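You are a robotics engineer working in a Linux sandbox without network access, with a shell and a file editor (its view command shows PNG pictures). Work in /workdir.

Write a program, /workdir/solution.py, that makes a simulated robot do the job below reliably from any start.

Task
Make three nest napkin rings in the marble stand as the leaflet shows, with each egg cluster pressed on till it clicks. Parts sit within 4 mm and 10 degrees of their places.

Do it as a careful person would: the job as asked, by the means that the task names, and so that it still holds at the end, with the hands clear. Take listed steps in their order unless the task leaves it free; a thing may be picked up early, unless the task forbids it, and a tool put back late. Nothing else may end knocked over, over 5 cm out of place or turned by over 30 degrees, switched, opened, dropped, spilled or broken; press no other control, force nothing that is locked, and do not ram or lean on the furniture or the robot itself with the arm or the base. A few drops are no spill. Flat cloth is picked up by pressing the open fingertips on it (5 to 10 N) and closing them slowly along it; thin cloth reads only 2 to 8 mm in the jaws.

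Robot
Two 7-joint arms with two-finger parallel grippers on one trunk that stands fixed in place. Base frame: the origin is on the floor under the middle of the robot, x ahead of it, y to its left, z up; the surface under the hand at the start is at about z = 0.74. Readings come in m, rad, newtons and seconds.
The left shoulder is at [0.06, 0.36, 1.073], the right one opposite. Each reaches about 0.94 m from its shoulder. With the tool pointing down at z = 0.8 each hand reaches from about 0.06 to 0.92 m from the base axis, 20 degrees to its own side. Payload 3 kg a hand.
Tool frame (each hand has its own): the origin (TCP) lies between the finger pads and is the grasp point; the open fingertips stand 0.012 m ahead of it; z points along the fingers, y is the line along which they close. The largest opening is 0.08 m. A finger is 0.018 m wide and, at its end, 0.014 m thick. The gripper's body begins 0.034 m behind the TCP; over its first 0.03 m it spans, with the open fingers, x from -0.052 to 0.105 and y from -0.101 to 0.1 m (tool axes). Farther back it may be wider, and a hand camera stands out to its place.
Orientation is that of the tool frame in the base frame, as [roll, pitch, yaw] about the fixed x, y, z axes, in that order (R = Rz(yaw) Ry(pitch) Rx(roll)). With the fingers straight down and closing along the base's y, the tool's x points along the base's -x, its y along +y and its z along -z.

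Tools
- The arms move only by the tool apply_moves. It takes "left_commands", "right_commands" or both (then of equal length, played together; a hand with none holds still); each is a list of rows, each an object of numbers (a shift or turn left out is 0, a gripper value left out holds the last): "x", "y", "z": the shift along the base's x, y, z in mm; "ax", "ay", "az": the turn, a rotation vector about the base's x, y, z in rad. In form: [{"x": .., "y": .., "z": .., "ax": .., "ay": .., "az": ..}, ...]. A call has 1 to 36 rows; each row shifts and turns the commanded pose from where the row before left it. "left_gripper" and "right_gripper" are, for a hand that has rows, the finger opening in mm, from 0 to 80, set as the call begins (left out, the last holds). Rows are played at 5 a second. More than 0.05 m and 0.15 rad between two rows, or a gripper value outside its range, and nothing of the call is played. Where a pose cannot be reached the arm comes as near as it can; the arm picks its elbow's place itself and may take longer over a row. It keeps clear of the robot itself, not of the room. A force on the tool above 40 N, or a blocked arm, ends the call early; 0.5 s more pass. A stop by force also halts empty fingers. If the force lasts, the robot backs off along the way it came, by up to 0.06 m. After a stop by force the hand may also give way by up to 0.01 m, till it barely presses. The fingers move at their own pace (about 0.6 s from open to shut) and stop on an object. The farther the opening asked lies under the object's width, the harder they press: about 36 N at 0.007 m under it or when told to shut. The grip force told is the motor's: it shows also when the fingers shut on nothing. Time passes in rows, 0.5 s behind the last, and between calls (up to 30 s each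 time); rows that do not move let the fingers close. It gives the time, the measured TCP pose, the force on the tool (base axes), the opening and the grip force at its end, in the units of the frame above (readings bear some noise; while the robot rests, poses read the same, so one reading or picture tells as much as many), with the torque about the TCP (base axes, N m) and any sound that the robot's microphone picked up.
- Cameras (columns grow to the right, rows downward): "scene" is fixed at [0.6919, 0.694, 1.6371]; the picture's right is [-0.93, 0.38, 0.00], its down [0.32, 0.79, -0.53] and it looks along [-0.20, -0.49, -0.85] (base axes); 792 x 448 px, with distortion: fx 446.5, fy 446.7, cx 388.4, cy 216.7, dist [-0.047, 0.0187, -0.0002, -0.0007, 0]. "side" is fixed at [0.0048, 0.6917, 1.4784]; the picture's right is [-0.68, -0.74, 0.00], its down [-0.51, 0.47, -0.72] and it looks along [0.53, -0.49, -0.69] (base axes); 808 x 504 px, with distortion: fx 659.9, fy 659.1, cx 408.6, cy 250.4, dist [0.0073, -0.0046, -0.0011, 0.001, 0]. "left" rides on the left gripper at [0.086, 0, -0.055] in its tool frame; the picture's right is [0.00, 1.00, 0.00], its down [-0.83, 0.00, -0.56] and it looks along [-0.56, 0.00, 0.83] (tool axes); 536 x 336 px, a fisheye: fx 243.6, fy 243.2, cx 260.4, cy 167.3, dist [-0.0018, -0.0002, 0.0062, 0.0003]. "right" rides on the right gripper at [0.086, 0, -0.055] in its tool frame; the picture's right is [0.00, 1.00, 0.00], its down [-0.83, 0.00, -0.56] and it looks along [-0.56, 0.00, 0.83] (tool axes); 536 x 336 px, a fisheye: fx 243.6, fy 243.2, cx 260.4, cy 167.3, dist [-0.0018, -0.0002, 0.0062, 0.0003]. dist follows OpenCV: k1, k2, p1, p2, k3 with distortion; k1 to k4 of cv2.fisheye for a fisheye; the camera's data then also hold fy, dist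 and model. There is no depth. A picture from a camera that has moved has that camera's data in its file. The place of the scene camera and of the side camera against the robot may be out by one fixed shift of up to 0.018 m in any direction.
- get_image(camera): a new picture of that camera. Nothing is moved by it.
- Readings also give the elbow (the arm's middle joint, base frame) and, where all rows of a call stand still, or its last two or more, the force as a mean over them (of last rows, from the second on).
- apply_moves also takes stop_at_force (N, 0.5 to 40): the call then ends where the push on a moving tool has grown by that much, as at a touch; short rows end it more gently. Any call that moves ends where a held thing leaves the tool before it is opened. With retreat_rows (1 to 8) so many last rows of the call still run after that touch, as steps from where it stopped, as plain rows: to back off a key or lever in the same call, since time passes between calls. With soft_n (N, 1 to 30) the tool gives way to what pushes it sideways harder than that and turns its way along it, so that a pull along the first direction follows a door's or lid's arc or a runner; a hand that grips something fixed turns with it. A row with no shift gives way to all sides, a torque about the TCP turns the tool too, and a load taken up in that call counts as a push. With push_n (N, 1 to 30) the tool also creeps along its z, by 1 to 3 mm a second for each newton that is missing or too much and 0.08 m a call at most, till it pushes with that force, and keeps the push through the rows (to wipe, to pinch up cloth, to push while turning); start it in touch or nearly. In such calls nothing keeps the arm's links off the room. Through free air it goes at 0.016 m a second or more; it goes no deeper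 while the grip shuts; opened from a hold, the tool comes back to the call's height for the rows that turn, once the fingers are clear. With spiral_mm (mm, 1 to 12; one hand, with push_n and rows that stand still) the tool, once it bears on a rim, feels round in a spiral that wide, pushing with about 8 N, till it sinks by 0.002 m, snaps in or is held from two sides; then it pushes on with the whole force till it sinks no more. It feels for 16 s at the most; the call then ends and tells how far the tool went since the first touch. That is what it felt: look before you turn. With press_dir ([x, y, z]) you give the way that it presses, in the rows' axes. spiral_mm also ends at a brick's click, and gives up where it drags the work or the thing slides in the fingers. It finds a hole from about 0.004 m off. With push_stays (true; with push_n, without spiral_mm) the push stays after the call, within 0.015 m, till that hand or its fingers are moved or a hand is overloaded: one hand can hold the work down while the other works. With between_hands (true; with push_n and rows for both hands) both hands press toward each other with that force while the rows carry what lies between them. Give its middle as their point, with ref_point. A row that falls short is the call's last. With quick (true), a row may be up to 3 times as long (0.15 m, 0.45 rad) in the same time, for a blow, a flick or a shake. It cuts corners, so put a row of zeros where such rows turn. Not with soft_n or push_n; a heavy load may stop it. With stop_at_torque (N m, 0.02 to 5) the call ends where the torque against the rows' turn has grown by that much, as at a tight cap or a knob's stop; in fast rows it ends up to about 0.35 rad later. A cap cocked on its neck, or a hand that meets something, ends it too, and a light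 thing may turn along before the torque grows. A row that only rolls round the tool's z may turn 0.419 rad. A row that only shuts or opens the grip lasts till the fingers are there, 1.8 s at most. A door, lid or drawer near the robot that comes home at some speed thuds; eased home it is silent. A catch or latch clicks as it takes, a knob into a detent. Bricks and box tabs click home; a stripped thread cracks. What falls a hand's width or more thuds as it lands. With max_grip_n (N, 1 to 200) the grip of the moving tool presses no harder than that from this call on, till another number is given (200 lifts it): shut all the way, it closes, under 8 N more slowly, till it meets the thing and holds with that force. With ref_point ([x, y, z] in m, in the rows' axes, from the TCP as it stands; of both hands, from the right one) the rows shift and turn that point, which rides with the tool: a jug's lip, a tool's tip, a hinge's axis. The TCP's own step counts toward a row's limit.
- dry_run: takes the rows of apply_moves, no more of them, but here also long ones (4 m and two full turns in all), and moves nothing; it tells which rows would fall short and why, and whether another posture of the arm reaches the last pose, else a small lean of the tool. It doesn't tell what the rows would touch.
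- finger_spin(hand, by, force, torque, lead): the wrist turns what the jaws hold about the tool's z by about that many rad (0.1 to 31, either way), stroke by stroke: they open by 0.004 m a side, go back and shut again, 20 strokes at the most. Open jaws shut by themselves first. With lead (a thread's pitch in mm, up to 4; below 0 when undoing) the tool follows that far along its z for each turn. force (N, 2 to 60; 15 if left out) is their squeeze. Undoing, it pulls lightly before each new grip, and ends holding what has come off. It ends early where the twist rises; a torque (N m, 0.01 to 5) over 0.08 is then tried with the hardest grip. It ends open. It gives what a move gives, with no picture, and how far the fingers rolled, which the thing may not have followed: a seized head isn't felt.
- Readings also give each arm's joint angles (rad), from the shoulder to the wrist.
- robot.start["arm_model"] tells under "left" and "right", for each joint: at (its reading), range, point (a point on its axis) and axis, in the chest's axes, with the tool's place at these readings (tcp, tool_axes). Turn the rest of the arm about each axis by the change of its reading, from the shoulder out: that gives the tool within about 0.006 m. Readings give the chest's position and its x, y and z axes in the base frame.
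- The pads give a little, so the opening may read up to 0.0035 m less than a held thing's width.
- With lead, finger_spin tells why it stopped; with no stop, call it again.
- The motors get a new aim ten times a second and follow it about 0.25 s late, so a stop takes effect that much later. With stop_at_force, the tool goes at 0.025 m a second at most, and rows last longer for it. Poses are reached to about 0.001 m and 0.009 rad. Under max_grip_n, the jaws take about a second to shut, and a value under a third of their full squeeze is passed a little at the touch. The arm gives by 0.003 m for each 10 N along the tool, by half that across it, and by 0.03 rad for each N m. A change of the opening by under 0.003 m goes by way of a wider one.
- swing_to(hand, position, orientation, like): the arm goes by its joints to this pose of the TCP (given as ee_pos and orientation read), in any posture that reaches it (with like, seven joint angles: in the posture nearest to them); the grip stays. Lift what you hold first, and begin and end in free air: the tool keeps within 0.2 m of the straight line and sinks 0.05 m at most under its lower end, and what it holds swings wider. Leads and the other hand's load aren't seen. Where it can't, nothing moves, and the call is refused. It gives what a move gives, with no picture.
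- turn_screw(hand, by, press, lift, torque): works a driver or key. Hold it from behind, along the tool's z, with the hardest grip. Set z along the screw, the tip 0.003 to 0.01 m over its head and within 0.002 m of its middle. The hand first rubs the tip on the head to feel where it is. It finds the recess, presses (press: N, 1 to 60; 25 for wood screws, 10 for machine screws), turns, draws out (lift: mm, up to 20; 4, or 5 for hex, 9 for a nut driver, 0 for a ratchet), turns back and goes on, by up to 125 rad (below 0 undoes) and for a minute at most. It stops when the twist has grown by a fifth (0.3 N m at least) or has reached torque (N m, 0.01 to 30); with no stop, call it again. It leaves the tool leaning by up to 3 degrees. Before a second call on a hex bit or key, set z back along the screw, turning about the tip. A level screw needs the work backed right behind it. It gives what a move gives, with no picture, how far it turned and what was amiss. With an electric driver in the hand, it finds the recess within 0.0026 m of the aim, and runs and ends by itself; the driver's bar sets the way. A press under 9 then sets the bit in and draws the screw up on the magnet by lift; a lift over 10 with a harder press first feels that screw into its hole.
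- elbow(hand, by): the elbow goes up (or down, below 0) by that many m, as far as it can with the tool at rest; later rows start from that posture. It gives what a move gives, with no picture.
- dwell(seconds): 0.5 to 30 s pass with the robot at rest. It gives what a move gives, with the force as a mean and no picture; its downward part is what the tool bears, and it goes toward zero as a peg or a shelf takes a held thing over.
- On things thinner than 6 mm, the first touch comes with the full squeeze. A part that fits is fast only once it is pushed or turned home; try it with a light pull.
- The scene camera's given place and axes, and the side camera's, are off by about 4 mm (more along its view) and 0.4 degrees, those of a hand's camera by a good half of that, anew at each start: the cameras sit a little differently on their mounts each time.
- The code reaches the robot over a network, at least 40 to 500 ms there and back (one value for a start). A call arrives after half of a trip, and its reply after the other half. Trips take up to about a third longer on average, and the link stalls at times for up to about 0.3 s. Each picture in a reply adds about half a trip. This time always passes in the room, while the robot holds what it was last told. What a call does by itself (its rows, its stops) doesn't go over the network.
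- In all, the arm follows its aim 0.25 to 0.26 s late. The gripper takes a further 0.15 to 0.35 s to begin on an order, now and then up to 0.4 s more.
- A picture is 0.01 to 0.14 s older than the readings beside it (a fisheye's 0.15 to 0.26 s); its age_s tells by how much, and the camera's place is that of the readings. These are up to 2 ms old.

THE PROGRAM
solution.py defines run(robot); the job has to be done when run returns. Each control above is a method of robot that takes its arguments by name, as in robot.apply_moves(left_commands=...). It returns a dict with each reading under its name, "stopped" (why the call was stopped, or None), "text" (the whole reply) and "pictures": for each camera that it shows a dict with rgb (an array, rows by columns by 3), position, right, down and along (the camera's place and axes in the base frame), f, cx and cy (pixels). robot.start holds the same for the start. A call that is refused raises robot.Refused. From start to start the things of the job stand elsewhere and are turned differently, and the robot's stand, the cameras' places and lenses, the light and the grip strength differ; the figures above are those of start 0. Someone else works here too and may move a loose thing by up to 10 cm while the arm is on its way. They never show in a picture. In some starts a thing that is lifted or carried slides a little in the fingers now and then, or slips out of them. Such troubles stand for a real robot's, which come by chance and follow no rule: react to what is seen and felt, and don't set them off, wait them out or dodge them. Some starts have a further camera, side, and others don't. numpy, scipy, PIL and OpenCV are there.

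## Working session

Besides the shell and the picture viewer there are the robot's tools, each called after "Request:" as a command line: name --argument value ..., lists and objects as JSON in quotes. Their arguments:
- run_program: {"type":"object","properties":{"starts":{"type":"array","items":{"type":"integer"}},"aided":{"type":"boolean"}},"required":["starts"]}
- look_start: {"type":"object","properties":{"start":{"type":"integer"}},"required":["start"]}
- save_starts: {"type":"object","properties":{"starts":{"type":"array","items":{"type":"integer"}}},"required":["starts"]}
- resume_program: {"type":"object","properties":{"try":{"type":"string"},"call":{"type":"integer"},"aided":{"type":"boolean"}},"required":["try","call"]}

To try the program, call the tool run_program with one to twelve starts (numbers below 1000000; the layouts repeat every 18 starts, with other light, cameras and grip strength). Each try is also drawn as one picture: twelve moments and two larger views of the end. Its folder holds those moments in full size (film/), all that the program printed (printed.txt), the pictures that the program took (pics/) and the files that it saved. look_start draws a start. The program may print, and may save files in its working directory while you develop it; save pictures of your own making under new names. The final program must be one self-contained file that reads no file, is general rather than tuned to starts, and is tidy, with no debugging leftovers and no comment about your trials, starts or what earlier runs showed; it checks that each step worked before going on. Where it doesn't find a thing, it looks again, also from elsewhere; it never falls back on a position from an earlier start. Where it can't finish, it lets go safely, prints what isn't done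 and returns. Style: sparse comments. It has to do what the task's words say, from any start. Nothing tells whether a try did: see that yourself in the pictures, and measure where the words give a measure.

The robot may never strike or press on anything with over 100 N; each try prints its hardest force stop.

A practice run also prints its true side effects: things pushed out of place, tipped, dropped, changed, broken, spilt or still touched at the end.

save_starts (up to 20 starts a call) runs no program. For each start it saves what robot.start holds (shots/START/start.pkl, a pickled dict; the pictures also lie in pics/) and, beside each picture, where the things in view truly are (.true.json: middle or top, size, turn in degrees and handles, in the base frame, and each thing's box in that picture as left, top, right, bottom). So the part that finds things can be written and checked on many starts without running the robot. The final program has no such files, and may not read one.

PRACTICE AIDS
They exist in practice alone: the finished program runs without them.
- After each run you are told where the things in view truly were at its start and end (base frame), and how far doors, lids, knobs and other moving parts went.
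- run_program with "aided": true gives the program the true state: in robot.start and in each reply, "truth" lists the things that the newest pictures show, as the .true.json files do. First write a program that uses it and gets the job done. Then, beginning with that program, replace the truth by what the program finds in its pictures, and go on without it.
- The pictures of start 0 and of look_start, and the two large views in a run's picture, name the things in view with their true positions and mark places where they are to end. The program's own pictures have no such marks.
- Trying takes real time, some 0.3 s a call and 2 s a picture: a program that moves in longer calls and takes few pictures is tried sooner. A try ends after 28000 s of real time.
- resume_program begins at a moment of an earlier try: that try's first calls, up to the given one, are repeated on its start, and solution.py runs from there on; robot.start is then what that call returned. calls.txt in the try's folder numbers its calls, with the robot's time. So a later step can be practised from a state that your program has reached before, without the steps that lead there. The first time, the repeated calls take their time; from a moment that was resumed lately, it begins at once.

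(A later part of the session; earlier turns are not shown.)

```bash
cd /workdir; cat src/g_job.py
```

```text
# The job.

RELAY_COST = 25.0
ASKEW = rad(4.5)
ROUNDS, REPEATS = 20, 6


class Job:
    def __init__(self, robot):
        self.arms = [Arm(robot, "right"), Arm(robot, "left")]
        self.site = Site()
        self.surveys = 0

    def travel(self, arm, goal, gap=None, still=0):
        for other in self.arms:
            if other is not arm and self.site.stand:
                self.park(other)
        if arm.load and apart(arm.aim.p, goal.p) > 60:
            arm.travel(self.route(arm, goal), np.vstack([self.site.obstacles(), self.site.berth()]), gap, still)
        else:
            arm.travel([goal], self.site.obstacles(), gap, still)

    def route(self, arm, goal):
        start = arm.aim
        for bend in self.site.bends(start.p, goal.p):
            share = apart(start.p, bend) / (apart(start.p, bend) + apart(bend, goal.p))
            halfway = arm.sweep(start, goal, [share])[0]
            halfway = halfway.shifted((bend - halfway.p) * [1, 1, 0])
            if arm.strain(halfway) < np.inf:
                return [halfway, goal]
        return [goal]

    def park(self, arm):
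        if not arm.parked:
            arm.travel([arm.rest], self.site.obstacles())

    def look_from(self, arm, tool, gap=None):
        self.travel(arm, tool, gap, still=1)
        return arm.look()

    def suits(self, arm, tool):
        """Whether a pose is an easy one to look from."""
        return arm.strain(tool) < 8 and self.site.off_walls(tool.p) and clearance(tool, 80, self.site.obstacles()) > 12

    def survey(self):
        """Look the whole table over, each time from slightly different places."""
        shift, yaw, pitch = [(0, 0, 0), (35, 0.3, 0.3), (-35, -0.3, 0.3)][self.surveys % 3]
        self.surveys += 1
        stations = {"right": [(680, -170), (420, -170)], "left": [(420, 130), (645, 130), (645, 430), (420, 430)]}
        views = []
        for arm in self.arms:
            for x, y in stations[arm.side]:
                tool = level_tool(x - abs(shift), y + shift, 220, yaw, pitch if x < 500 else 0)
                views.append(self.look_from(arm, tool, 80))
            self.park(arm)
        self.site.update(views)

    def calibrate(self, arm):
        """Find how the camera sits on the hand, from views of the same things from several sides."""
        things = [(RINGS[count], self.site.pocket(i)) for i, count in enumerate(self.site.built)]
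        things += [(part.shape, part.pose) for part in self.site.loose if part.sure and not part.tumbled]
        places = np.array([pose.p for _, pose in things])

        def stations(spot):
            return [level_tool(*spot[:2], z, rad(yaw), rad(pitch)) for yaw, pitch, z in
                    ((60, 0, 115), (30, -15, 135), (0, 0, 100), (-30, 20, 125), (-60, 0, 115))]

        spots = grid(0, 30).reshape(-1, 3)
        richness = np.exp(-(np.linalg.norm(spots[:, None] - places, axis=2) / 110) ** 2).sum(1)
        for spot in spots[np.argsort(-richness)]:
            if all(self.suits(arm, tool) for tool in stations(spot)):
                break
        else:
            raise Setback(f"there is no room to check the {arm.side} camera")
        views = []
        for tool in stations(spot):
            views.append(self.look_from(arm, tool, 80))
            self.site.verify(views[-1])
        for radius, swing in ((14, 0.1), (4, 0.02)):
            groups = []
            for shape, pose in things:
                matches = [locate(shape, pose, view, radius, swing) for view in views
                           if np.linalg.norm(view.camera.p - pose.p) < 300]
                groups.append([match for match in matches if match and match.good])
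            groups = [group for group in groups if len(group) > 2]
            if not groups:
                raise Setback(f"nothing showed to check the {arm.side} camera by")
            calibrate(arm.mount, groups)
            things = [(group[0].shape, Pose(np.mean([match.pose.p for match in group], axis=0), group[0].pose.R))
                      for group in groups]
        arm.calibrated = True

    def examine(self, shape, place):
        """Look at a place from several sides for a part that is missing."""
        def stations(arm):
            angles = (65, 0, 135), (20, 20, 135), (-20, -12, 150), (-65, 0, 135), (-120 * arm.sign, 0, 135)
            for yaw, pitch, z in angles:
                tools = [level_tool(*(place + nearer * unit(arm.shoulder - place))[:2], z, rad(yaw), rad(pitch))
                         for nearer in (0, 60, -60, 120)]
                yield from [tool for tool in tools if self.suits(arm, tool)][:1]

        def merit(arm):
            return sum(1 - apart(tool.p, place) / 200 for tool in stations(arm)) + arm.calibrated

        arm = max(self.arms, key=merit)
        tools = list(stations(arm))
        if len(tools) > 1:
            if not arm.calibrated:
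                self.calibrate(arm)
            self.site.identify(shape, [self.look_from(arm, tool, 80) for tool in tools], place)

    def take_stock(self):
        """Find all parts that are still needed; a tumbled one is put on its feet."""
        scene = [arm.pose.p * [1, 1, 0] for arm in self.arms if self.site.stand and not arm.parked]
        for arm in self.arms:
            if arm.load:
                self.put_down(arm)
        self.survey()
        for shape in filter(self.site.lacks, PARTS):
            for place in self.site.suspects(shape, scene):
                if self.site.lacks(shape):
                    self.examine(shape, place)
        for index, count in enumerate(self.site.built):
            pocket = self.site.pocket(index)
            if FERN in PARTS[:count] and all(apart(part.pose.p, pocket.p) > 35 for part in self.site.loose):
                self.straighten(index)
        for part in self.site.loose:
            if part.sure and part.tumbled:
                self.set_right(part)

    def set_right(self, part):
        """Put a tumbled or hemmed-in part down in the open, as nearly upright as the hand allows."""
        obstacles = np.vstack([self.site.obstacles(), part.pose.world(body(part.shape))])

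        def bound(way):
            arm, grasp = way
            return arm.strain(part.pose @ grasp.tool) + grasp.cost + 4 * (not arm.calibrated)

        def cost(way):
            arm, grasp = way
            tool = part.pose @ grasp.tool
            total = bound(way) + crowding(tool, grasp.opening, obstacles, least=-1.0)
            return total if total < np.inf and arm.manages(tool, obstacles) else np.inf

        _, way = cheapest(itertools.product(self.arms, pinches(part.shape, part.pose, self.site.ground)), bound, cost)
        if way:
            arm, grasp = way
            if not arm.calibrated:
                self.calibrate(arm)
            self.travel(arm, (part.pose @ grasp.tool).at_height(HOVER + part.pose.p[2]), grasp.opening)
            arm.glide((part.pose @ grasp.tool).raised(60))
            self.grip(arm, part, grasp)
            self.put_down(arm)
            raise Setback(f"a stray {part.shape.name} has been put down anew")
        self.nudge(part)

    def nudge(self, part):
        """Work a part that no pinch can reach out into the open: the shut fingertips push it, or press on it and drag it."""
        obstacles, hull = self.site.obstacles(part), part.hull
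        nearest = cKDTree(obstacles).query
        top, centre = hull[hull[:, 2] > hull[:, 2].max() - 1.5].mean(0), middle(part.shape, part.pose)

        def room(step):
            return np.prod([nearest(hull + share * step)[0].min() for share in (0.2, 0.5, 1)]) * (80 - step[0])

        def bound(way):
            arm, start, stroke, pressing = way
            return 40 * pressing * part.tumbled + 10 * (np.pi - start.tilt) + arm.strain(start) + arm.strain(start.shifted(stroke))

        def cost(way):
            _, start, stroke, pressing = way
            around = obstacles if pressing else np.vstack([obstacles, hull])
            return bound(way) + crowding(start, 0, around) + sum(
                crowding(start.shifted(share * stroke), 0, obstacles) for share in (0.25, 0.5, 0.75, 1))

        for step in sorted(dots(circle(50, 0, 16)), key=room, reverse=True)[:6]:
            behind = centre + unit(step) * (((hull - centre) @ unit(step)).min() - 18)
            behind[2] = max(top[2] - 8, hull[:, 2].min() + 3)
            strokes = [(behind, 1.3 * step, False)] + [(top, step, True)] * (part.shape in (FERN, EGGS))
            _, way = cheapest([(arm, touch.shifted(point), stroke, pressing) for point, stroke, pressing in strokes
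                               for arm in self.arms if arm.calibrated for touch in TOUCHES], bound, cost)
            if way:
                self.site.forget(part.pose)
                self.stroke(*way)
                raise Setback(f"a stray {part.shape.name} has been moved into the open")

    def stroke(self, arm, start, step, pressing):
        self.travel(arm, start.at_height(HOVER + 20), 0)
        arm.glide(start.raised(60))
        arm.feel(start.p[2] - 4 * pressing, 3, 2.0)
        arm.expect(start, 5)
        start = arm.aim.raised(-2 * pressing)
        arm.play([arm.aim] + arm.sweep(start, start.shifted(step), np.linspace(0, 1, 16)), stop_at_force=12)
        arm.rise(55)

    def best_seat(self, arm, shape, hold, opening):
        """The cost and the pose for placing a part when the tool has the pose hold in its frame."""
        index = self.site.vacancies(shape)[0]
        around = self.site.obstacles(index)
        return cheapest(self.site.seats(shape, index), lambda seat: arm.strain(seat @ hold),
                        lambda seat: arm.strain(seat @ hold) + crowding(seat @ hold, opening, around))

    def best_way(self, parts):
        """The cost, and the part, arm and grasp, for filling the next place. One that needs a regrasp costs more."""
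        def bound(way):
            part, arm, grasp = way
            return (arm.strain(part.pose @ grasp.tool) + grasp.cost + RELAY_COST * grasp.interim
                    + 0.005 * np.linalg.norm(arm.pose.p - part.pose.p))

        def cost(way):
            part, arm, grasp = way
            tool = part.pose @ grasp.tool
            if arm.strain(tool.at_height(HOVER)) == np.inf:
                return np.inf
            taking = bound(way) + crowding(tool, grasp.opening, obstacles[part])
            if taking == np.inf or grasp.interim:
                return taking
            return taking + min(RELAY_COST, self.best_seat(arm, part.shape, grasp.closed, grasp.release)[0])

        obstacles = {part: self.site.obstacles(part) for part in parts}
        ways = [(part, arm, grasp) for part in parts for arm in self.arms for grasp in GRASPS[part.shape]]
        return cheapest(ways, bound, cost)

    def fetch(self, shape):
        """Pick up a part; gives the arm that holds it."""
        parts = [part for part in self.site.stock(shape) if not part.tumbled]
        for _ in range(5):
            _, way = self.best_way(parts)
            if not way:
                break
            part, arm, grasp = way
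            if self.approach(arm, part, grasp):
                self.grip(arm, part, grasp)
                return arm
        for part in parts:
            if part.sure:
                self.set_right(part)
        raise Setback(f"no {shape.name} was found that a hand can take")

    def approach(self, arm, part, grasp):
        """Come down over a part in two stages, with a look at each. Tells whether the grasp still suits."""
        if not arm.calibrated:
            self.calibrate(arm)
        tool = planned = part.pose @ grasp.tool
        for height in (HOVER, planned.p[2] + (50 if part.shape is HOOP else 42)):
            view = self.look_from(arm, tool.at_height(height), grasp.opening)
            part.pose = self.site.find_again(part.shape, part.pose, view)
            self.site.verify(view)
            tool = part.pose @ grasp.tool
            if tool.angle_to(planned) > 0.3 or crowding(tool, grasp.opening, self.site.obstacles(part)) == np.inf:
                return False
        return True

    def grip(self, arm, part, grasp):
        tool = part.pose @ grasp.tool
        arm.glide(tool.at_height(arm.aim.p[2]))
        touched = arm.feel(tool.p[2], 4, 3.0)
        self.site.forget(part.pose)
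        arm.expect(tool, 5)
        if touched:
            arm.rise(1.2)
        arm.close()
        if not grasp.holds(arm.gap):
            arm.open(grasp.opening)
            arm.failed.append(tool)
            raise Setback(f"the fingers didn't get hold of the {part.shape.name}")
        nominal = grasp.closed.inverse()
        along_pads = arm.pose.local(part.pose.p) - nominal.p
        arm.load, arm.grasp, arm.grip_gap = part.shape, grasp, arm.gap
        arm.held = nominal.shifted(along_pads * [1, 0, 1])
        arm.rise(12)

    def check_load(self, arm, view):
        """Measure how the part sits in the fingers, and keep it out of the view's other measurements."""
        match = locate_held(arm.load, view.tool @ arm.held, view)
        if match.edge > 0.25:
            arm.held = view.tool.inverse() @ match.pose
        view.hide((view.tool @ arm.held).world(arm.load.hull))
        return match.edge > 0.25

    def free_place(self, arm):
        """A pose on the table for the held part, if possible one from which it can go straight to its seat."""
        shape, grasp, obstacles = arm.load, arm.grasp, self.site.obstacles()
        heading, choices, tried = arm.pose.yaw - (grasp.rest @ grasp.closed).yaw, [], 0
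        for spot in self.site.free_spots():
            before = len(choices)
            for angle in rad(np.arange(-135, 181, 45)):
                pose = Pose(spot, spin(heading + angle))
                tool = pose @ grasp.rest @ grasp.closed
                cost = max(arm.strain(tool), arm.strain(tool.raised(35))) + crowding(tool, grasp.opening, obstacles)
                if cost < np.inf:
                    onward = self.best_way([Part(shape, pose)])[0]
                    choices.append((cost + abs(angle) + (onward if onward < RELAY_COST else 100), pose, tool))
            tried += len(choices) > before
            if tried > 20 or sum(choice[0] < 100 for choice in choices) > 5:
                break
        for _, pose, tool in sorted(choices, key=lambda choice: choice[0]):
            if tool.tilt > rad(155) or arm.manages(tool, obstacles):
                return pose
        raise Setback(f"there is no free spot for the {shape.name}")

    def put_down(self, arm):
        shape, grasp, pose = arm.load, arm.grasp, self.free_place(arm)
        self.check_load(arm, self.look_from(arm, (pose @ grasp.rest @ grasp.closed).raised(35)))
        tool = pose @ grasp.rest @ arm.held.inverse()
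        arm.glide(tool.raised(12))
        if not arm.feel(tool.p[2] - 8, 3, 1.5):
            arm.failed.append(tool)
            raise Setback(f"the {shape.name} didn't come to rest on the table")
        arm.open(grasp.opening)
        arm.glide(arm.aim.at_height(shape.height + 30))
        self.site.loose.insert(0, Part(shape, pose, sure=grasp.rest.tilt == 0))

    def insert(self, arm):
        """Put the held part in its place. Tells whether the way it is held allowed that."""
        shape, grasp, index = arm.load, arm.grasp, self.site.vacancies(arm.load)[0]
        rim = RINGS[self.site.built[index]].top
        for side in (1, -1):
            cost, seat = self.best_seat(arm, shape, arm.held.inverse(), grasp.release)
            if grasp.interim or cost == np.inf:
                return False
            tool = seat.at_height(rim + 18) @ arm.held.inverse()
            aside = tool.R[:, 1] * side * (24 if shape in (HOOP, FERN) else 0)
            view = self.look_from(arm, tool.shifted(aside).raised(8 * (shape is not HOOP)))
            if not self.check_load(arm, view) or (view.tool @ arm.held).tilt > 0.2:
                return False
            self.site.adjust(index, view)
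            seat = min(self.site.seats(shape, index), key=seat.angle_to)
            if self.lower(arm, seat, rim):
                arm.open(grasp.release)
                self.site.built[index] += 1
                arm.rise(45, still=1)
                if shape is not EGGS:
                    self.check_seat(arm, shape, index, seat)
                return True
            arm.rise(15)
        raise Setback(f"the {shape.name} won't go into its place")

    def lower(self, arm, seat, rim):
        """Feel the held part past its pocket's rim or its post's tip, and home. Eggs are home at the click."""
        shape, tool = arm.load, seat @ arm.held.inverse()
        entry, home = rim - seat.p[2], tool.p[2]
        arm.glide(tool.raised(entry + 8))
        for offset in np.array([(0, 0), (0, 1), (0, -1), (1, 0), (-1, 0)]) * (0.6 if shape is HOOP else 1.4):
            arm.glide(tool.shifted(seat.R[:, :2] @ offset).raised(entry + 4))
            touched = arm.feel(home - 5, 4, 1.2)
            clicked = "heard: snap" in arm.text
            if shape in (HOOP, EGGS) and (clicked or arm.pose.p[2] < home + entry - 2):
                arm.feel(home - 7, 12 if shape is EGGS else 8, 1.0)
                clicked |= "heard: snap" in arm.text
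            if clicked if shape is EGGS else touched and abs(arm.pose.p[2] - home) < 3.5:
                return True
            arm.glide(arm.aim.at_height(home + entry + 4))
        return False

    def check_seat(self, arm, shape, index, seat):
        """Make sure, from up to three angles, that a part has stayed in its seat, and that a fern lies straight."""
        for _ in range(3):
            match = locate(shape, seat, arm.look(), 6, 0.3)
            if match and match.good:
                if shape is FERN and seat.angle_to(match.pose) > ASKEW:
                    self.straighten(index)
                return
            arm.glide(arm.aim.raised(10).turned(-0.3 * np.sign(arm.twist(arm.aim)[0])), still=1)
        self.site.built[index] -= 1
        raise Setback(f"the {shape.name} didn't stay in its place")

    def straighten(self, index):
        """Look at the fern of a ring, and turn it back if it lies askew."""
        stations = {(arm, (self.site.pocket(index) @ grasp.closed).at_height(HOVER + 10)): grasp.cost
                    for arm in self.arms if arm.calibrated for grasp in GRASPS[FERN]}
        _, way = cheapest(stations, lambda way: way[0].strain(way[1]) + stations[way])
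        for tries_left in (3, 2, 1, 0) if way else ():
            arm, station = way
            view = self.look_from(arm, station, 80)
            self.site.adjust(index, view)
            twist = fern_twist(RINGS[self.site.built[index]], self.site.pocket(index).raised(SEAT[FERN]), view)
            self.site.askew[index] = abs(twist) > 2 * ASKEW
            if abs(twist) < ASKEW or not (tries_left and self.turn_fern(arm, index, twist)):
                return

    def turn_fern(self, arm, index, twist):
        """Lead a leaf round between the half-open fingers. Tells whether there was a way to."""
        pocket = self.site.pocket(index)
        arc = [pocket.raised(SEAT[FERN]).turned(angle) for angle in np.linspace(twist, 0, int(abs(twist) / 0.06) + 2)]
        around = np.vstack([self.site.obstacles(index), pocket.world(RINGS[self.site.built[index]].crown)])
        _, grasp = cheapest(LEAF_GRASPS, lambda grasp: grasp.cost + max(
            arm.strain(pose @ grasp.tool) + crowding(pose @ grasp.tool, grasp.opening, around) for pose in arc))
        if grasp:
            tools = [pose @ grasp.tool for pose in arc]
            self.travel(arm, tools[0].at_height(HOVER), grasp.opening)
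            if not arm.feel(tools[0].p[2], 3, 3.0):
                arm.open(grasp.width + 1)
                arm.play([arm.aim] + tools + tools[-1:], stop_at_force=3)
                arm.open(grasp.opening)
            arm.rise(45)
        return bool(grasp)

    def build(self):
        for shape in PARTS:
            regrasps = 0
            while self.site.vacancies(shape):
                arm = self.fetch(shape)
                if self.insert(arm):
                    regrasps = 0
                    continue
                self.put_down(arm)
                regrasps += 1
                if regrasps > 3:
                    raise Setback(f"no hold on the {shape.name} lets it be put in its place")

    def withdraw(self, arm):
        """Let go of what the hand holds, gently, and take it out of the way."""
        if arm.load:
            try:
                self.put_down(arm)
            except Setback:
                arm.feel(0, 3, 4.0)
                arm.open(arm.grasp.release)
        self.park(arm)


def attempt(robot, *steps):
    """Take the steps; gives what went wrong, if anything did."""
    try:
        for step in steps:
            step()
    except (Setback, robot.Refused) as trouble:
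        print(trouble)
        return str(trouble)


def run(robot):
    job, troubles = Job(robot), Counter()
    while sum(troubles.values()) < ROUNDS and max(troubles.values(), default=0) < REPEATS:
        trouble = attempt(robot, job.take_stock, job.build)
        if not trouble:
            break
        troubles[trouble, sum(job.site.built)] += 1
    for arm in job.arms:
        attempt(robot, lambda: job.withdraw(arm))
    for number, count in enumerate(job.site.built, 1):
        if count < len(PARTS):
            print(f"Not done: ring {number} lacks its {', '.join(part.name for part in PARTS[count:])}.")
        if job.site.askew[number - 1]:
            print(f"Not done: the fern of ring {number} lies askew.")
```

```bash
cd /workdir; cat src/e_arm.py src/f_grasp.py
```

```text
# The arms.

class Setback(Exception):
    """Something isn't as expected, so the table has to be looked over again."""


HAND_CORNERS = np.array([(110, 16, -48), (110, -16, -48), (-53, 21, -45), (-53, -21, -45),
                         *itertools.product((-21, 21), (-101, 101), [-34])], float)
HOVER = 140.0


def fingertips(gap):
    return np.array([(x, s * (gap / 2 + y), 12) for x in (-9, 9) for s in (-1, 1) for y in (0, 14)])


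def level_tool(x, y, z, yaw=0.0, pitch=0.0):
    return Pose([x, y, z], spin(yaw) @ turn([0, pitch, 0]) @ DOWN)


def clearance(tool, gap, obstacles, load=None):
    """How far the hand, and the points that it carries, stay from the obstacles and the table, less a margin."""
    g = gap / 2
    boxes = [((-9, g, -8), (9, g + 14, 12), 1.5), ((-10, g, -34), (10, g + 27, -8), 1.5),
             ((-21, 0, -110), (21, 101, -34), 6), ((-53, 0, -110), (0, 21, -45), 6),
             ((0, 0, -110), (110, 16, -48), 6), ((-75, 0, -300), (75, 75, -110), 6)]
    headroom = tool.world(HAND_CORNERS)[:, 2].min() - 8
    if load is not None:
        headroom = min(headroom, tool.world(load)[:, 2].min() + 2)
        load = np.c_[load[:, 0], abs(load[:, 1]), load[:, 2]]
        boxes.append((load.min(0) * [1, 0, 1], load.max(0), 0))
    low, high, margin = (np.array(column, float) for column in zip(*boxes))
    local = tool.local(obstacles)
    local = local[(local ** 2).sum(1) < 330 ** 2]
    local[:, 1] = abs(local[:, 1])
    outside = np.maximum(np.maximum(low - local[:, None], local[:, None] - high), 0)
    return (np.sqrt((outside ** 2).sum(2)) - margin).min(initial=headroom)


class Arm:
    TOOL_LENGTH, WRIST_OFFSET, FOLDED, STRETCHED = 207.0, 88.0, 225.0, 719.0

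    def __init__(self, robot, side):
        self.robot, self.side = robot, side
        self.sign = 1 if side == "left" else -1
        start = robot.start
        self.shoulder = 1000 * (np.array(start["chest position"]) + start["arm_model"][side]["point"][0])
        self.rest = level_tool(380, 470 * self.sign, 440)
        self.mount = np.r_[np.zeros(6), TABLE_GUESS]
        self.calibrated = False
        self.bias = Pose()
        self.load = self.held = self.grasp = self.grip_gap = None
        self.failed = []
        self.read(start)
        self.command, self.usual_joints = self.reading, list(self.joints)
        self.tone = View(start["pictures"][side], self.gap, self.mount).table_tone

    def read(self, reply):
        self.reading = Pose(1000 * np.array(reply[f"{self.side}_ee_pos"]),
                            Rotation.from_euler("xyz", reply[f"{self.side}_orientation"]).as_matrix())
        self.gap = 1000 * reply[f"{self.side}_finger_gap"]
        self.joints = reply[f"{self.side}_joint angles"]
        self.stopped, self.text = reply["stopped"], reply["text"]

    @property
    def pose(self):
        """The tool's pose, made to agree with the latest picture."""
        return self.reading.raised(-self.mount[6]) @ self.bias

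    @property
    def aim(self):
        """Where the tool was sent; it comes to rest a little to this side or that."""
        return self.command.raised(-self.mount[6]) @ self.bias

    @property
    def parked(self):
        return np.linalg.norm(self.pose.p - self.rest.p) < 20

    @property
    def contorted(self):
        return abs(self.joints[2]) > 1.4 or abs(self.joints[4]) > 1.6 or self.joints[5] < 0.25

    def look(self):
        view = View(self.robot.get_image(camera=self.side)["pictures"][self.side], self.gap, self.mount, self.tone)
        self.bias = self.reading.raised(-self.mount[6]).inverse() @ view.tool
        return view

    def twist(self, tool):
        """How far the last joint is from the middle of its range, and the yaw that the middle gives."""
        middle = np.arctan2(tool.p[1] - self.shoulder[1], tool.p[0] - self.shoulder[0]) - self.sign * rad(45)
        return wrap(np.arctan2(-tool.R[1, 0], -tool.R[0, 0]) - middle), middle

    def wrist(self, tool):
        flange = tool.p - self.TOOL_LENGTH * tool.R[:, 2]
        aside = (self.shoulder - UP * self.mount[6] - flange) @ tool.R[:, :2]
        return flange + self.WRIST_OFFSET * tool.R[:, :2] @ unit(aside)

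    def strain(self, tool):
        """A cost for how near a pose is to the arm's limits; infinite beyond them, and where it has failed."""
        if any(apart(tool.p, other.p) < 20 and tool.angle_to(other) < 0.15 for other in self.failed):
            return np.inf
        span = np.linalg.norm(self.wrist(tool) + UP * self.mount[6] - self.shoulder)
        slack = min(self.STRETCHED - span, span - self.FOLDED)
        twist = abs(self.twist(tool)[0])
        across = -self.sign * tool.p[1]
        if slack < 10 or twist > rad(150) or across > 380 or tool.p[0] < 230:
            return np.inf
        return 0.12 * max(0.0, 50 - slack) + 0.4 * twist ** 2 + 0.02 * max(0.0, across - 220)

    def sweep(self, start, goal, shares):
        """Poses on the straight way to the goal, turning so that the wrist stays within its range."""
        swing = sum(self.twist(goal)) - sum(self.twist(start))
        rest = between(start.R, spin(-swing) @ goal.R)
        return [Pose(start.p + s * (goal.p - start.p), spin(s * swing) @ turn(s * rest) @ start.R) for s in shares]

    def steps(self, start, goal, stride, angle):
        """How many steps of that length and turn the way to the goal takes."""
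        middle = self.sweep(start, goal, [0.5])[0]
        return max(np.linalg.norm(goal.p - start.p) / stride, 2 * start.angle_to(middle) / angle, 1e-6)

    def rows(self, poses):
        return [dict(zip(("x", "y", "z", "ax", "ay", "az"), map(float, np.r_[b.p - a.p, between(a.R, b.R)])))
                for a, b in zip(poses, poses[1:])]

    def manages(self, tool, obstacles):
        """Whether the joints allow a steeply leaning pose, with the wrist clear of everything."""
        wrist = self.wrist(tool)
        if np.linalg.norm(obstacles - wrist, axis=1).min(initial=wrist[2]) < 90:
            return False
        rows = self.rows(self.sweep(self.aim, tool.at_height(HOVER), np.linspace(0, 1, 7)) + [tool])
        return f"{self.side} hand would fall short" not in self.robot.dry_run(**{f"{self.side}_commands": rows})

    def expect(self, tool, tolerance):
        if np.linalg.norm(self.pose.p - tool.p) > tolerance or self.pose.angle_to(tool) > 0.1:
            self.failed.append(tool)
            raise Setback(f"the {self.side} hand didn't get to where it was sent")

    def play(self, poses, gap=None, **options):
        options[f"{self.side}_commands"] = self.rows(poses)
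        if gap is not None:
            options[f"{self.side}_gripper"] = float(gap)
        self.read(self.robot.apply_moves(**options))
        end = Pose(self.command.p + poses[-1].p - poses[0].p, poses[-1].R @ poses[0].R.T @ self.command.R)
        if self.stopped:
            way = unit(end.p - self.command.p)
            end = end.shifted(way * (way @ (self.reading.p - end.p)))
        miss = self.reading.p - end.p
        trust = 1.0 if np.linalg.norm(miss) > 3 or end.angle_to(self.reading) > 0.04 else 0.25
        self.command = Pose(end.p + trust * miss, turn((1 - trust) * between(self.reading.R, end.R)) @ self.reading.R)
        if self.load and (self.gap < 0.5 * self.grip_gap or "left the tool" in (self.stopped or "")):
            name = self.load.name
            self.open(self.grasp.release)
            raise Setback(f"the {name} slipped out of the fingers")

    def glide(self, *goals, gap=None, still=0):
        """Move through free air by way of these poses, starting and ending gently.

        Turning the hand, or moving with a twisted shoulder, swings the elbow out to the side,
        so such moves go in stages and the elbow is raised again between them.
        """
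        way = [self.aim, *goals]
        marks = np.cumsum([0] + [self.steps(a, b, 17 if self.load else 28, 0.088) for a, b in zip(way, way[1:])])
        turning = sum(self.steps(a, b, np.inf, rad(75)) for a, b in zip(way, way[1:]))
        left = marks[-1]
        while left > 0:
            if marks[-1] > 5 and abs(self.joints[2]) > 0.35:
                self.read(self.robot.elbow(hand=self.side, by=0.15))
            longest = min(4 if abs(self.joints[2]) > 0.6 else 30, marks[-1] / turning)
            stage = left / np.ceil(left / longest)
            shares = (1 - np.cos(np.linspace(0, np.pi, int(stage) + 4)[1:])) / 2
            places = np.interp(marks[-1] - left + stage * shares, marks, np.arange(len(way)))
            legs = np.minimum(places.astype(int), len(way) - 2)
            poses = [self.sweep(way[leg], way[leg + 1], [place - leg])[0] for place, leg in zip(places, legs)]
            self.play([self.aim] + poses + poses[-1:] * still, gap)
            if self.stopped:
                raise Setback(f"the {self.side} arm was stopped: {self.stopped}")
            left -= stage
            if left > 0:
                self.expect(poses[-1], 25)

    def unwind(self):
        """Swing the empty arm back into its usual posture, high over the table."""
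        self.play(self.sweep(self.aim, self.aim.at_height(max(300, self.aim.p[2])), np.linspace(0, 1, 16)))
        if self.pose.p[2] > 180:
            position = [0.42, 0.25 * self.sign, (320 + self.mount[6]) / 1000]
            self.read(self.robot.swing_to(hand=self.side, position=position, orientation=[np.pi, 0, np.pi],
                                          like=self.usual_joints))
            self.command = self.reading

    def rise(self, by, still=0):
        self.glide(self.aim.raised(by), still=still)

    def feel(self, z, force, stride):
        """Go straight down to a height, slowly and no farther than a touch. Tells whether there was one."""
        goal = self.aim.at_height(z)
        count = min(int(self.steps(self.aim, goal, stride, 1)) + 1, 36)
        self.play(self.sweep(self.aim, goal, np.linspace(0, 1, count + 1)), stop_at_force=force)
        return bool(self.stopped)

    def close(self):
        self.play([self.aim] * 8, 0, max_grip_n=20)

    def open(self, gap):
        self.load = None
        self.play([self.aim] * 5, gap)

    def travel(self, goals, obstacles, gap=None, still=0):
        """Go by way of these poses, clear of the obstacles. An empty hand keeps high, a load as low as it can."""
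        if self.contorted and not self.load:
            self.unwind()
        start, goal = self.aim, goals[-1]
        load = self.held.world(self.load.hull) if self.load else None
        way = [start]
        for pose in goals:
            way += self.sweep(way[-1], pose, np.linspace(0, 1, int(self.steps(way[-1], pose, 12, 0.1)) + 2)[1:])
        width, levels = max(self.gap, gap or 0), []
        for pose in way:
            level = min(start.p[2], goal.p[2])
            while level < 360 and clearance(pose.at_height(level), width, obstacles, load) < 12:
                level += 6
            levels.append(level)
        if not self.load:
            levels = [max(*levels, HOVER if apart(start.p, goal.p) > 40 else 0)] * len(way)
        levels[0], levels[-1] = max(levels[0], start.p[2]), max(levels[-1], goal.p[2])
        slopes = (20 if self.load else 8) * abs(np.arange(len(way))[:, None] - np.arange(len(way)))
        way = [pose.at_height(level) for pose, level in zip(way, (levels - slopes).max(1))]
        if way[0].p[2] > start.p[2] + 3:
            self.glide(way[0])
        if way[-1].p[2] > goal.p[2] + 3:
            self.glide(*way[1:], gap=gap)
            way = [way[-1], goal]
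        self.glide(*way[1:-1], goal, gap=gap, still=still)
        self.expect(goal, 8)


# Grasps.

class Grasp:
    """The tool's pose in a part's frame as it comes in and once it has closed.

    The two differ in a skewed grasp, where the closing fingers turn the part. An interim grasp only serves to put
    the part down again, and rest is the part's pose on the table then.
    """

    def __init__(self, width, opening, closed, cost, skew=0.0, interim=False, rest=Pose()):
        self.width, self.opening, self.closed, self.cost = width, opening, closed, cost
        self.interim, self.rest = interim, rest
        self.tool = Pose(R=spin(skew)) @ closed
        self.release = width + 14

    def holds(self, gap):
        """Whether the fingers' gap fits. In an interim grasp the part may have turned a narrower side to them."""
        if self.interim:
            return 0.55 * min(self.width, 17) < gap < self.opening - 8
        return abs(gap - self.width) < 3


def from_above(width, opening, tips, yaws, aside=0.0, skew=0.0, interim=False):
    """Grasps of an upright part, with the fingertips that far above its foot."""
    for yaw, pitch in itertools.product(rad(yaws), rad([0, -12, 12, -22, 22])):
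        contact = level_tool(0, 0, tips + 5 * np.cos(pitch) + 9 * abs(np.sin(pitch)), yaw, pitch)
        cost = 20 * abs(pitch) + (8 + 8 * abs(skew) if skew else 0)
        yield Grasp(width, opening, contact @ Pose([0, aside, -7]), cost, skew, interim)


GRASPS = {
    HOOP: [*from_above(22, 46, 32, [0, 180]), *from_above(4, 24, 50, np.arange(0, 360, 30), interim=True)],
    FERN: [grasp for skew, opening in ((0, 34), (-25, 52), (25, 52), (-47, 70), (47, 70))
           for grasp in from_above(17, opening, 1.5, [90, 270], skew=rad(skew))],
    NEST: [*from_above(49.5, 70, 2.5, np.arange(0, 360, 20))],
    EGGS: [*from_above(27.5, 50, 10.5, [30, 150, 270], aside=2.3),
           *from_above(27.5, 50, 10.5, [90, 210, 330], aside=-2.3)],
}

LEAF_GRASPS = [Grasp(grasp.width, grasp.opening, grasp.closed.shifted([0, y, 0]), grasp.cost)
               for y in (-40, 40) for grasp in from_above(18, 34, -1, [90, 270])]

# Poses of the shut fingers with their lowest edge at the origin.
TOUCHES = [level_tool(0, 0, 0, yaw, pitch) @ Pose([9 * np.sign(pitch), 0, -12])
           for yaw in rad(np.arange(0, 360, 15)) for pitch in rad([0, -15, 15, -30, 30, -42, 42])]

# For tumbled parts: the middle, direction and width of each pinch.
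PINCHES = {
    HOOP: [(UP * HOOP.middle, turn([0, a, 0])[:, 0], 47.8) for a in rad(np.arange(-45, 46, 15))]
    + [(point, np.array([0.0, 1.0, 0.0]), 22) for point in dots(HOOP.upright(circle(20, 0, 10)))],
    FERN: [(np.array([0.0, y, FERN.leaf]), np.array([1.0, 0.0, 0.0]), 22 if y else 17) for y in (0, -28, 28)],
    NEST: [(UP * 7, spin(a)[:, 0], 49.5) for a in rad(np.arange(0, 180, 15))],
    EGGS: [(centre * [share, share, 1], spin(a) @ unit(centre * [1, 1, 0]), width)
           for centre in EGGS.centres for share, a, width in ((0.25, 0, 27.5), (-0.5, np.pi / 2, 31))],
}

# The cost of holding a part so far ahead of the TCP.
SHALLOWNESS = {4: 0, 9: 4, 11: 60}

# The axes with which a part can be stood on the table, how far from upright it still settles so, and a cost.
SETTLING = {
    HOOP: [(UP, rad(17), 0), ((0, 1, 0), rad(40), 35), ((0, -1, 0), rad(40), 35)],
    FERN: [(UP, rad(50), 0)],
    NEST: [(UP, rad(80), 0)],
    EGGS: [(UP, rad(35), 0)],
}

# Directions, in the tool's frame, that may point up.
LEANS = np.array([(turn([roll, 0, 0]) @ turn([0, pitch, 0]) @ DOWN)[2]
                  for roll in rad(np.arange(-24, 25, 3)) for pitch in rad(np.arange(-48, 49, 1.5))])


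def best_rest(shape, closed, opening):
    """A cost, and the pose in which to let go of a part that is held so, for it to settle upright."""
    ups = LEANS @ closed.R.T
    foot = (shape.hull @ ups.T).min(0)
    free = (closed.world(HAND_CORNERS) @ ups.T).min(0) > foot + 10
    free &= (closed.world(fingertips(opening)) @ ups.T).min(0) > foot + 1
    costs = []
    for axis, tolerance, extra in SETTLING[shape]:
        share = np.arccos(np.clip(ups @ axis, -1, 1)) / tolerance
        costs.append(extra + 20 * share + 50 * (share > 1))
    cost = np.where(free, np.min(costs, axis=0) + 3 * np.arccos(-LEANS[:, 2]), np.inf)
    best = cost.argmin()
    R = Rotation.align_vectors(UP, ups[best])[0].as_matrix()
    return cost[best], Pose([*-(R @ body(shape).mean(0))[:2], -foot[best]], R)


def rough_pinches(shape, pose):
    """Pinches right across a part from any side; the fingers may turn it as they close."""
    centre = body(shape).mean(0)
    for angle in rad(np.arange(0, 180, 15)):
        direction = spin(angle)[:, 0] @ pose.R
        extent = (shape.hull - centre) @ direction
        if np.ptp(extent) < 62:
            yield centre + direction * (extent.max() + extent.min()) / 2, direction, np.ptp(extent)


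def pinches(shape, pose, ground):
    """Grasps of a part that lies any way up, with the fingers closing nearly level."""
    if pose.tilt < 0.1:
        yield from GRASPS[shape]
    options = [(*pinch, 0) for pinch in PINCHES[shape]] + [(*pinch, 70) for pinch in rough_pinches(shape, pose)]
    for (centre, direction, width, risk), sign in itertools.product(options, (1, -1)):
        closing, opening = sign * pose.R @ direction, width + 18
        if abs(closing[2]) > 0.5:
            continue
        across = unit(np.cross(UP, closing))
        steep = np.c_[across, closing, np.cross(across, closing)]
        for pitch, x, z in itertools.product(rad(np.arange(-48, 49, 4)), (0, -5, 5), SHALLOWNESS):
            tool = Pose(pose.world(centre), steep @ turn([0, pitch, 0])) @ Pose([-x, 0, -z])
            tips = tool.world(fingertips(opening))
            if (tips[:, 2] - ground(tips)).min() > 1.2 and tool.world(HAND_CORNERS)[:, 2].min() > 9:
                closed = pose.inverse() @ tool
                cost, rest = best_rest(shape, closed, opening)
                cost += risk + 3 * abs(pitch) + 25 * closing[2] ** 2 + 0.3 * abs(x) + SHALLOWNESS[z]
                yield Grasp(width, opening, closed, cost, interim=True, rest=rest)


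def cheapest(candidates, bound, cost=None):
    """The least cost and its candidate, if any is finite. The bound is a quick estimate that never exceeds the cost."""
    best = np.inf, None
    for estimate, candidate in sorted(((bound(each), each) for each in candidates), key=lambda pair: pair[0]):
        if estimate >= best[0]:
            break
        best = min(best, (cost(candidate) if cost else estimate, candidate), key=lambda pair: pair[0])
    return best


def crowding(tool, opening, obstacles, least=1.0):
    """A cost for how near the hand comes to things on its way down to this pose; infinite if it would touch."""
    near = obstacles[length(*(obstacles - tool.p).T[:2]) < 220]
    room = clearance(tool, opening, np.vstack([near - UP * z for z in (0, 15, 40)]))
    return max(0.0, 10 - room) + 60 * (room < 1) if room > least else np.inf
```

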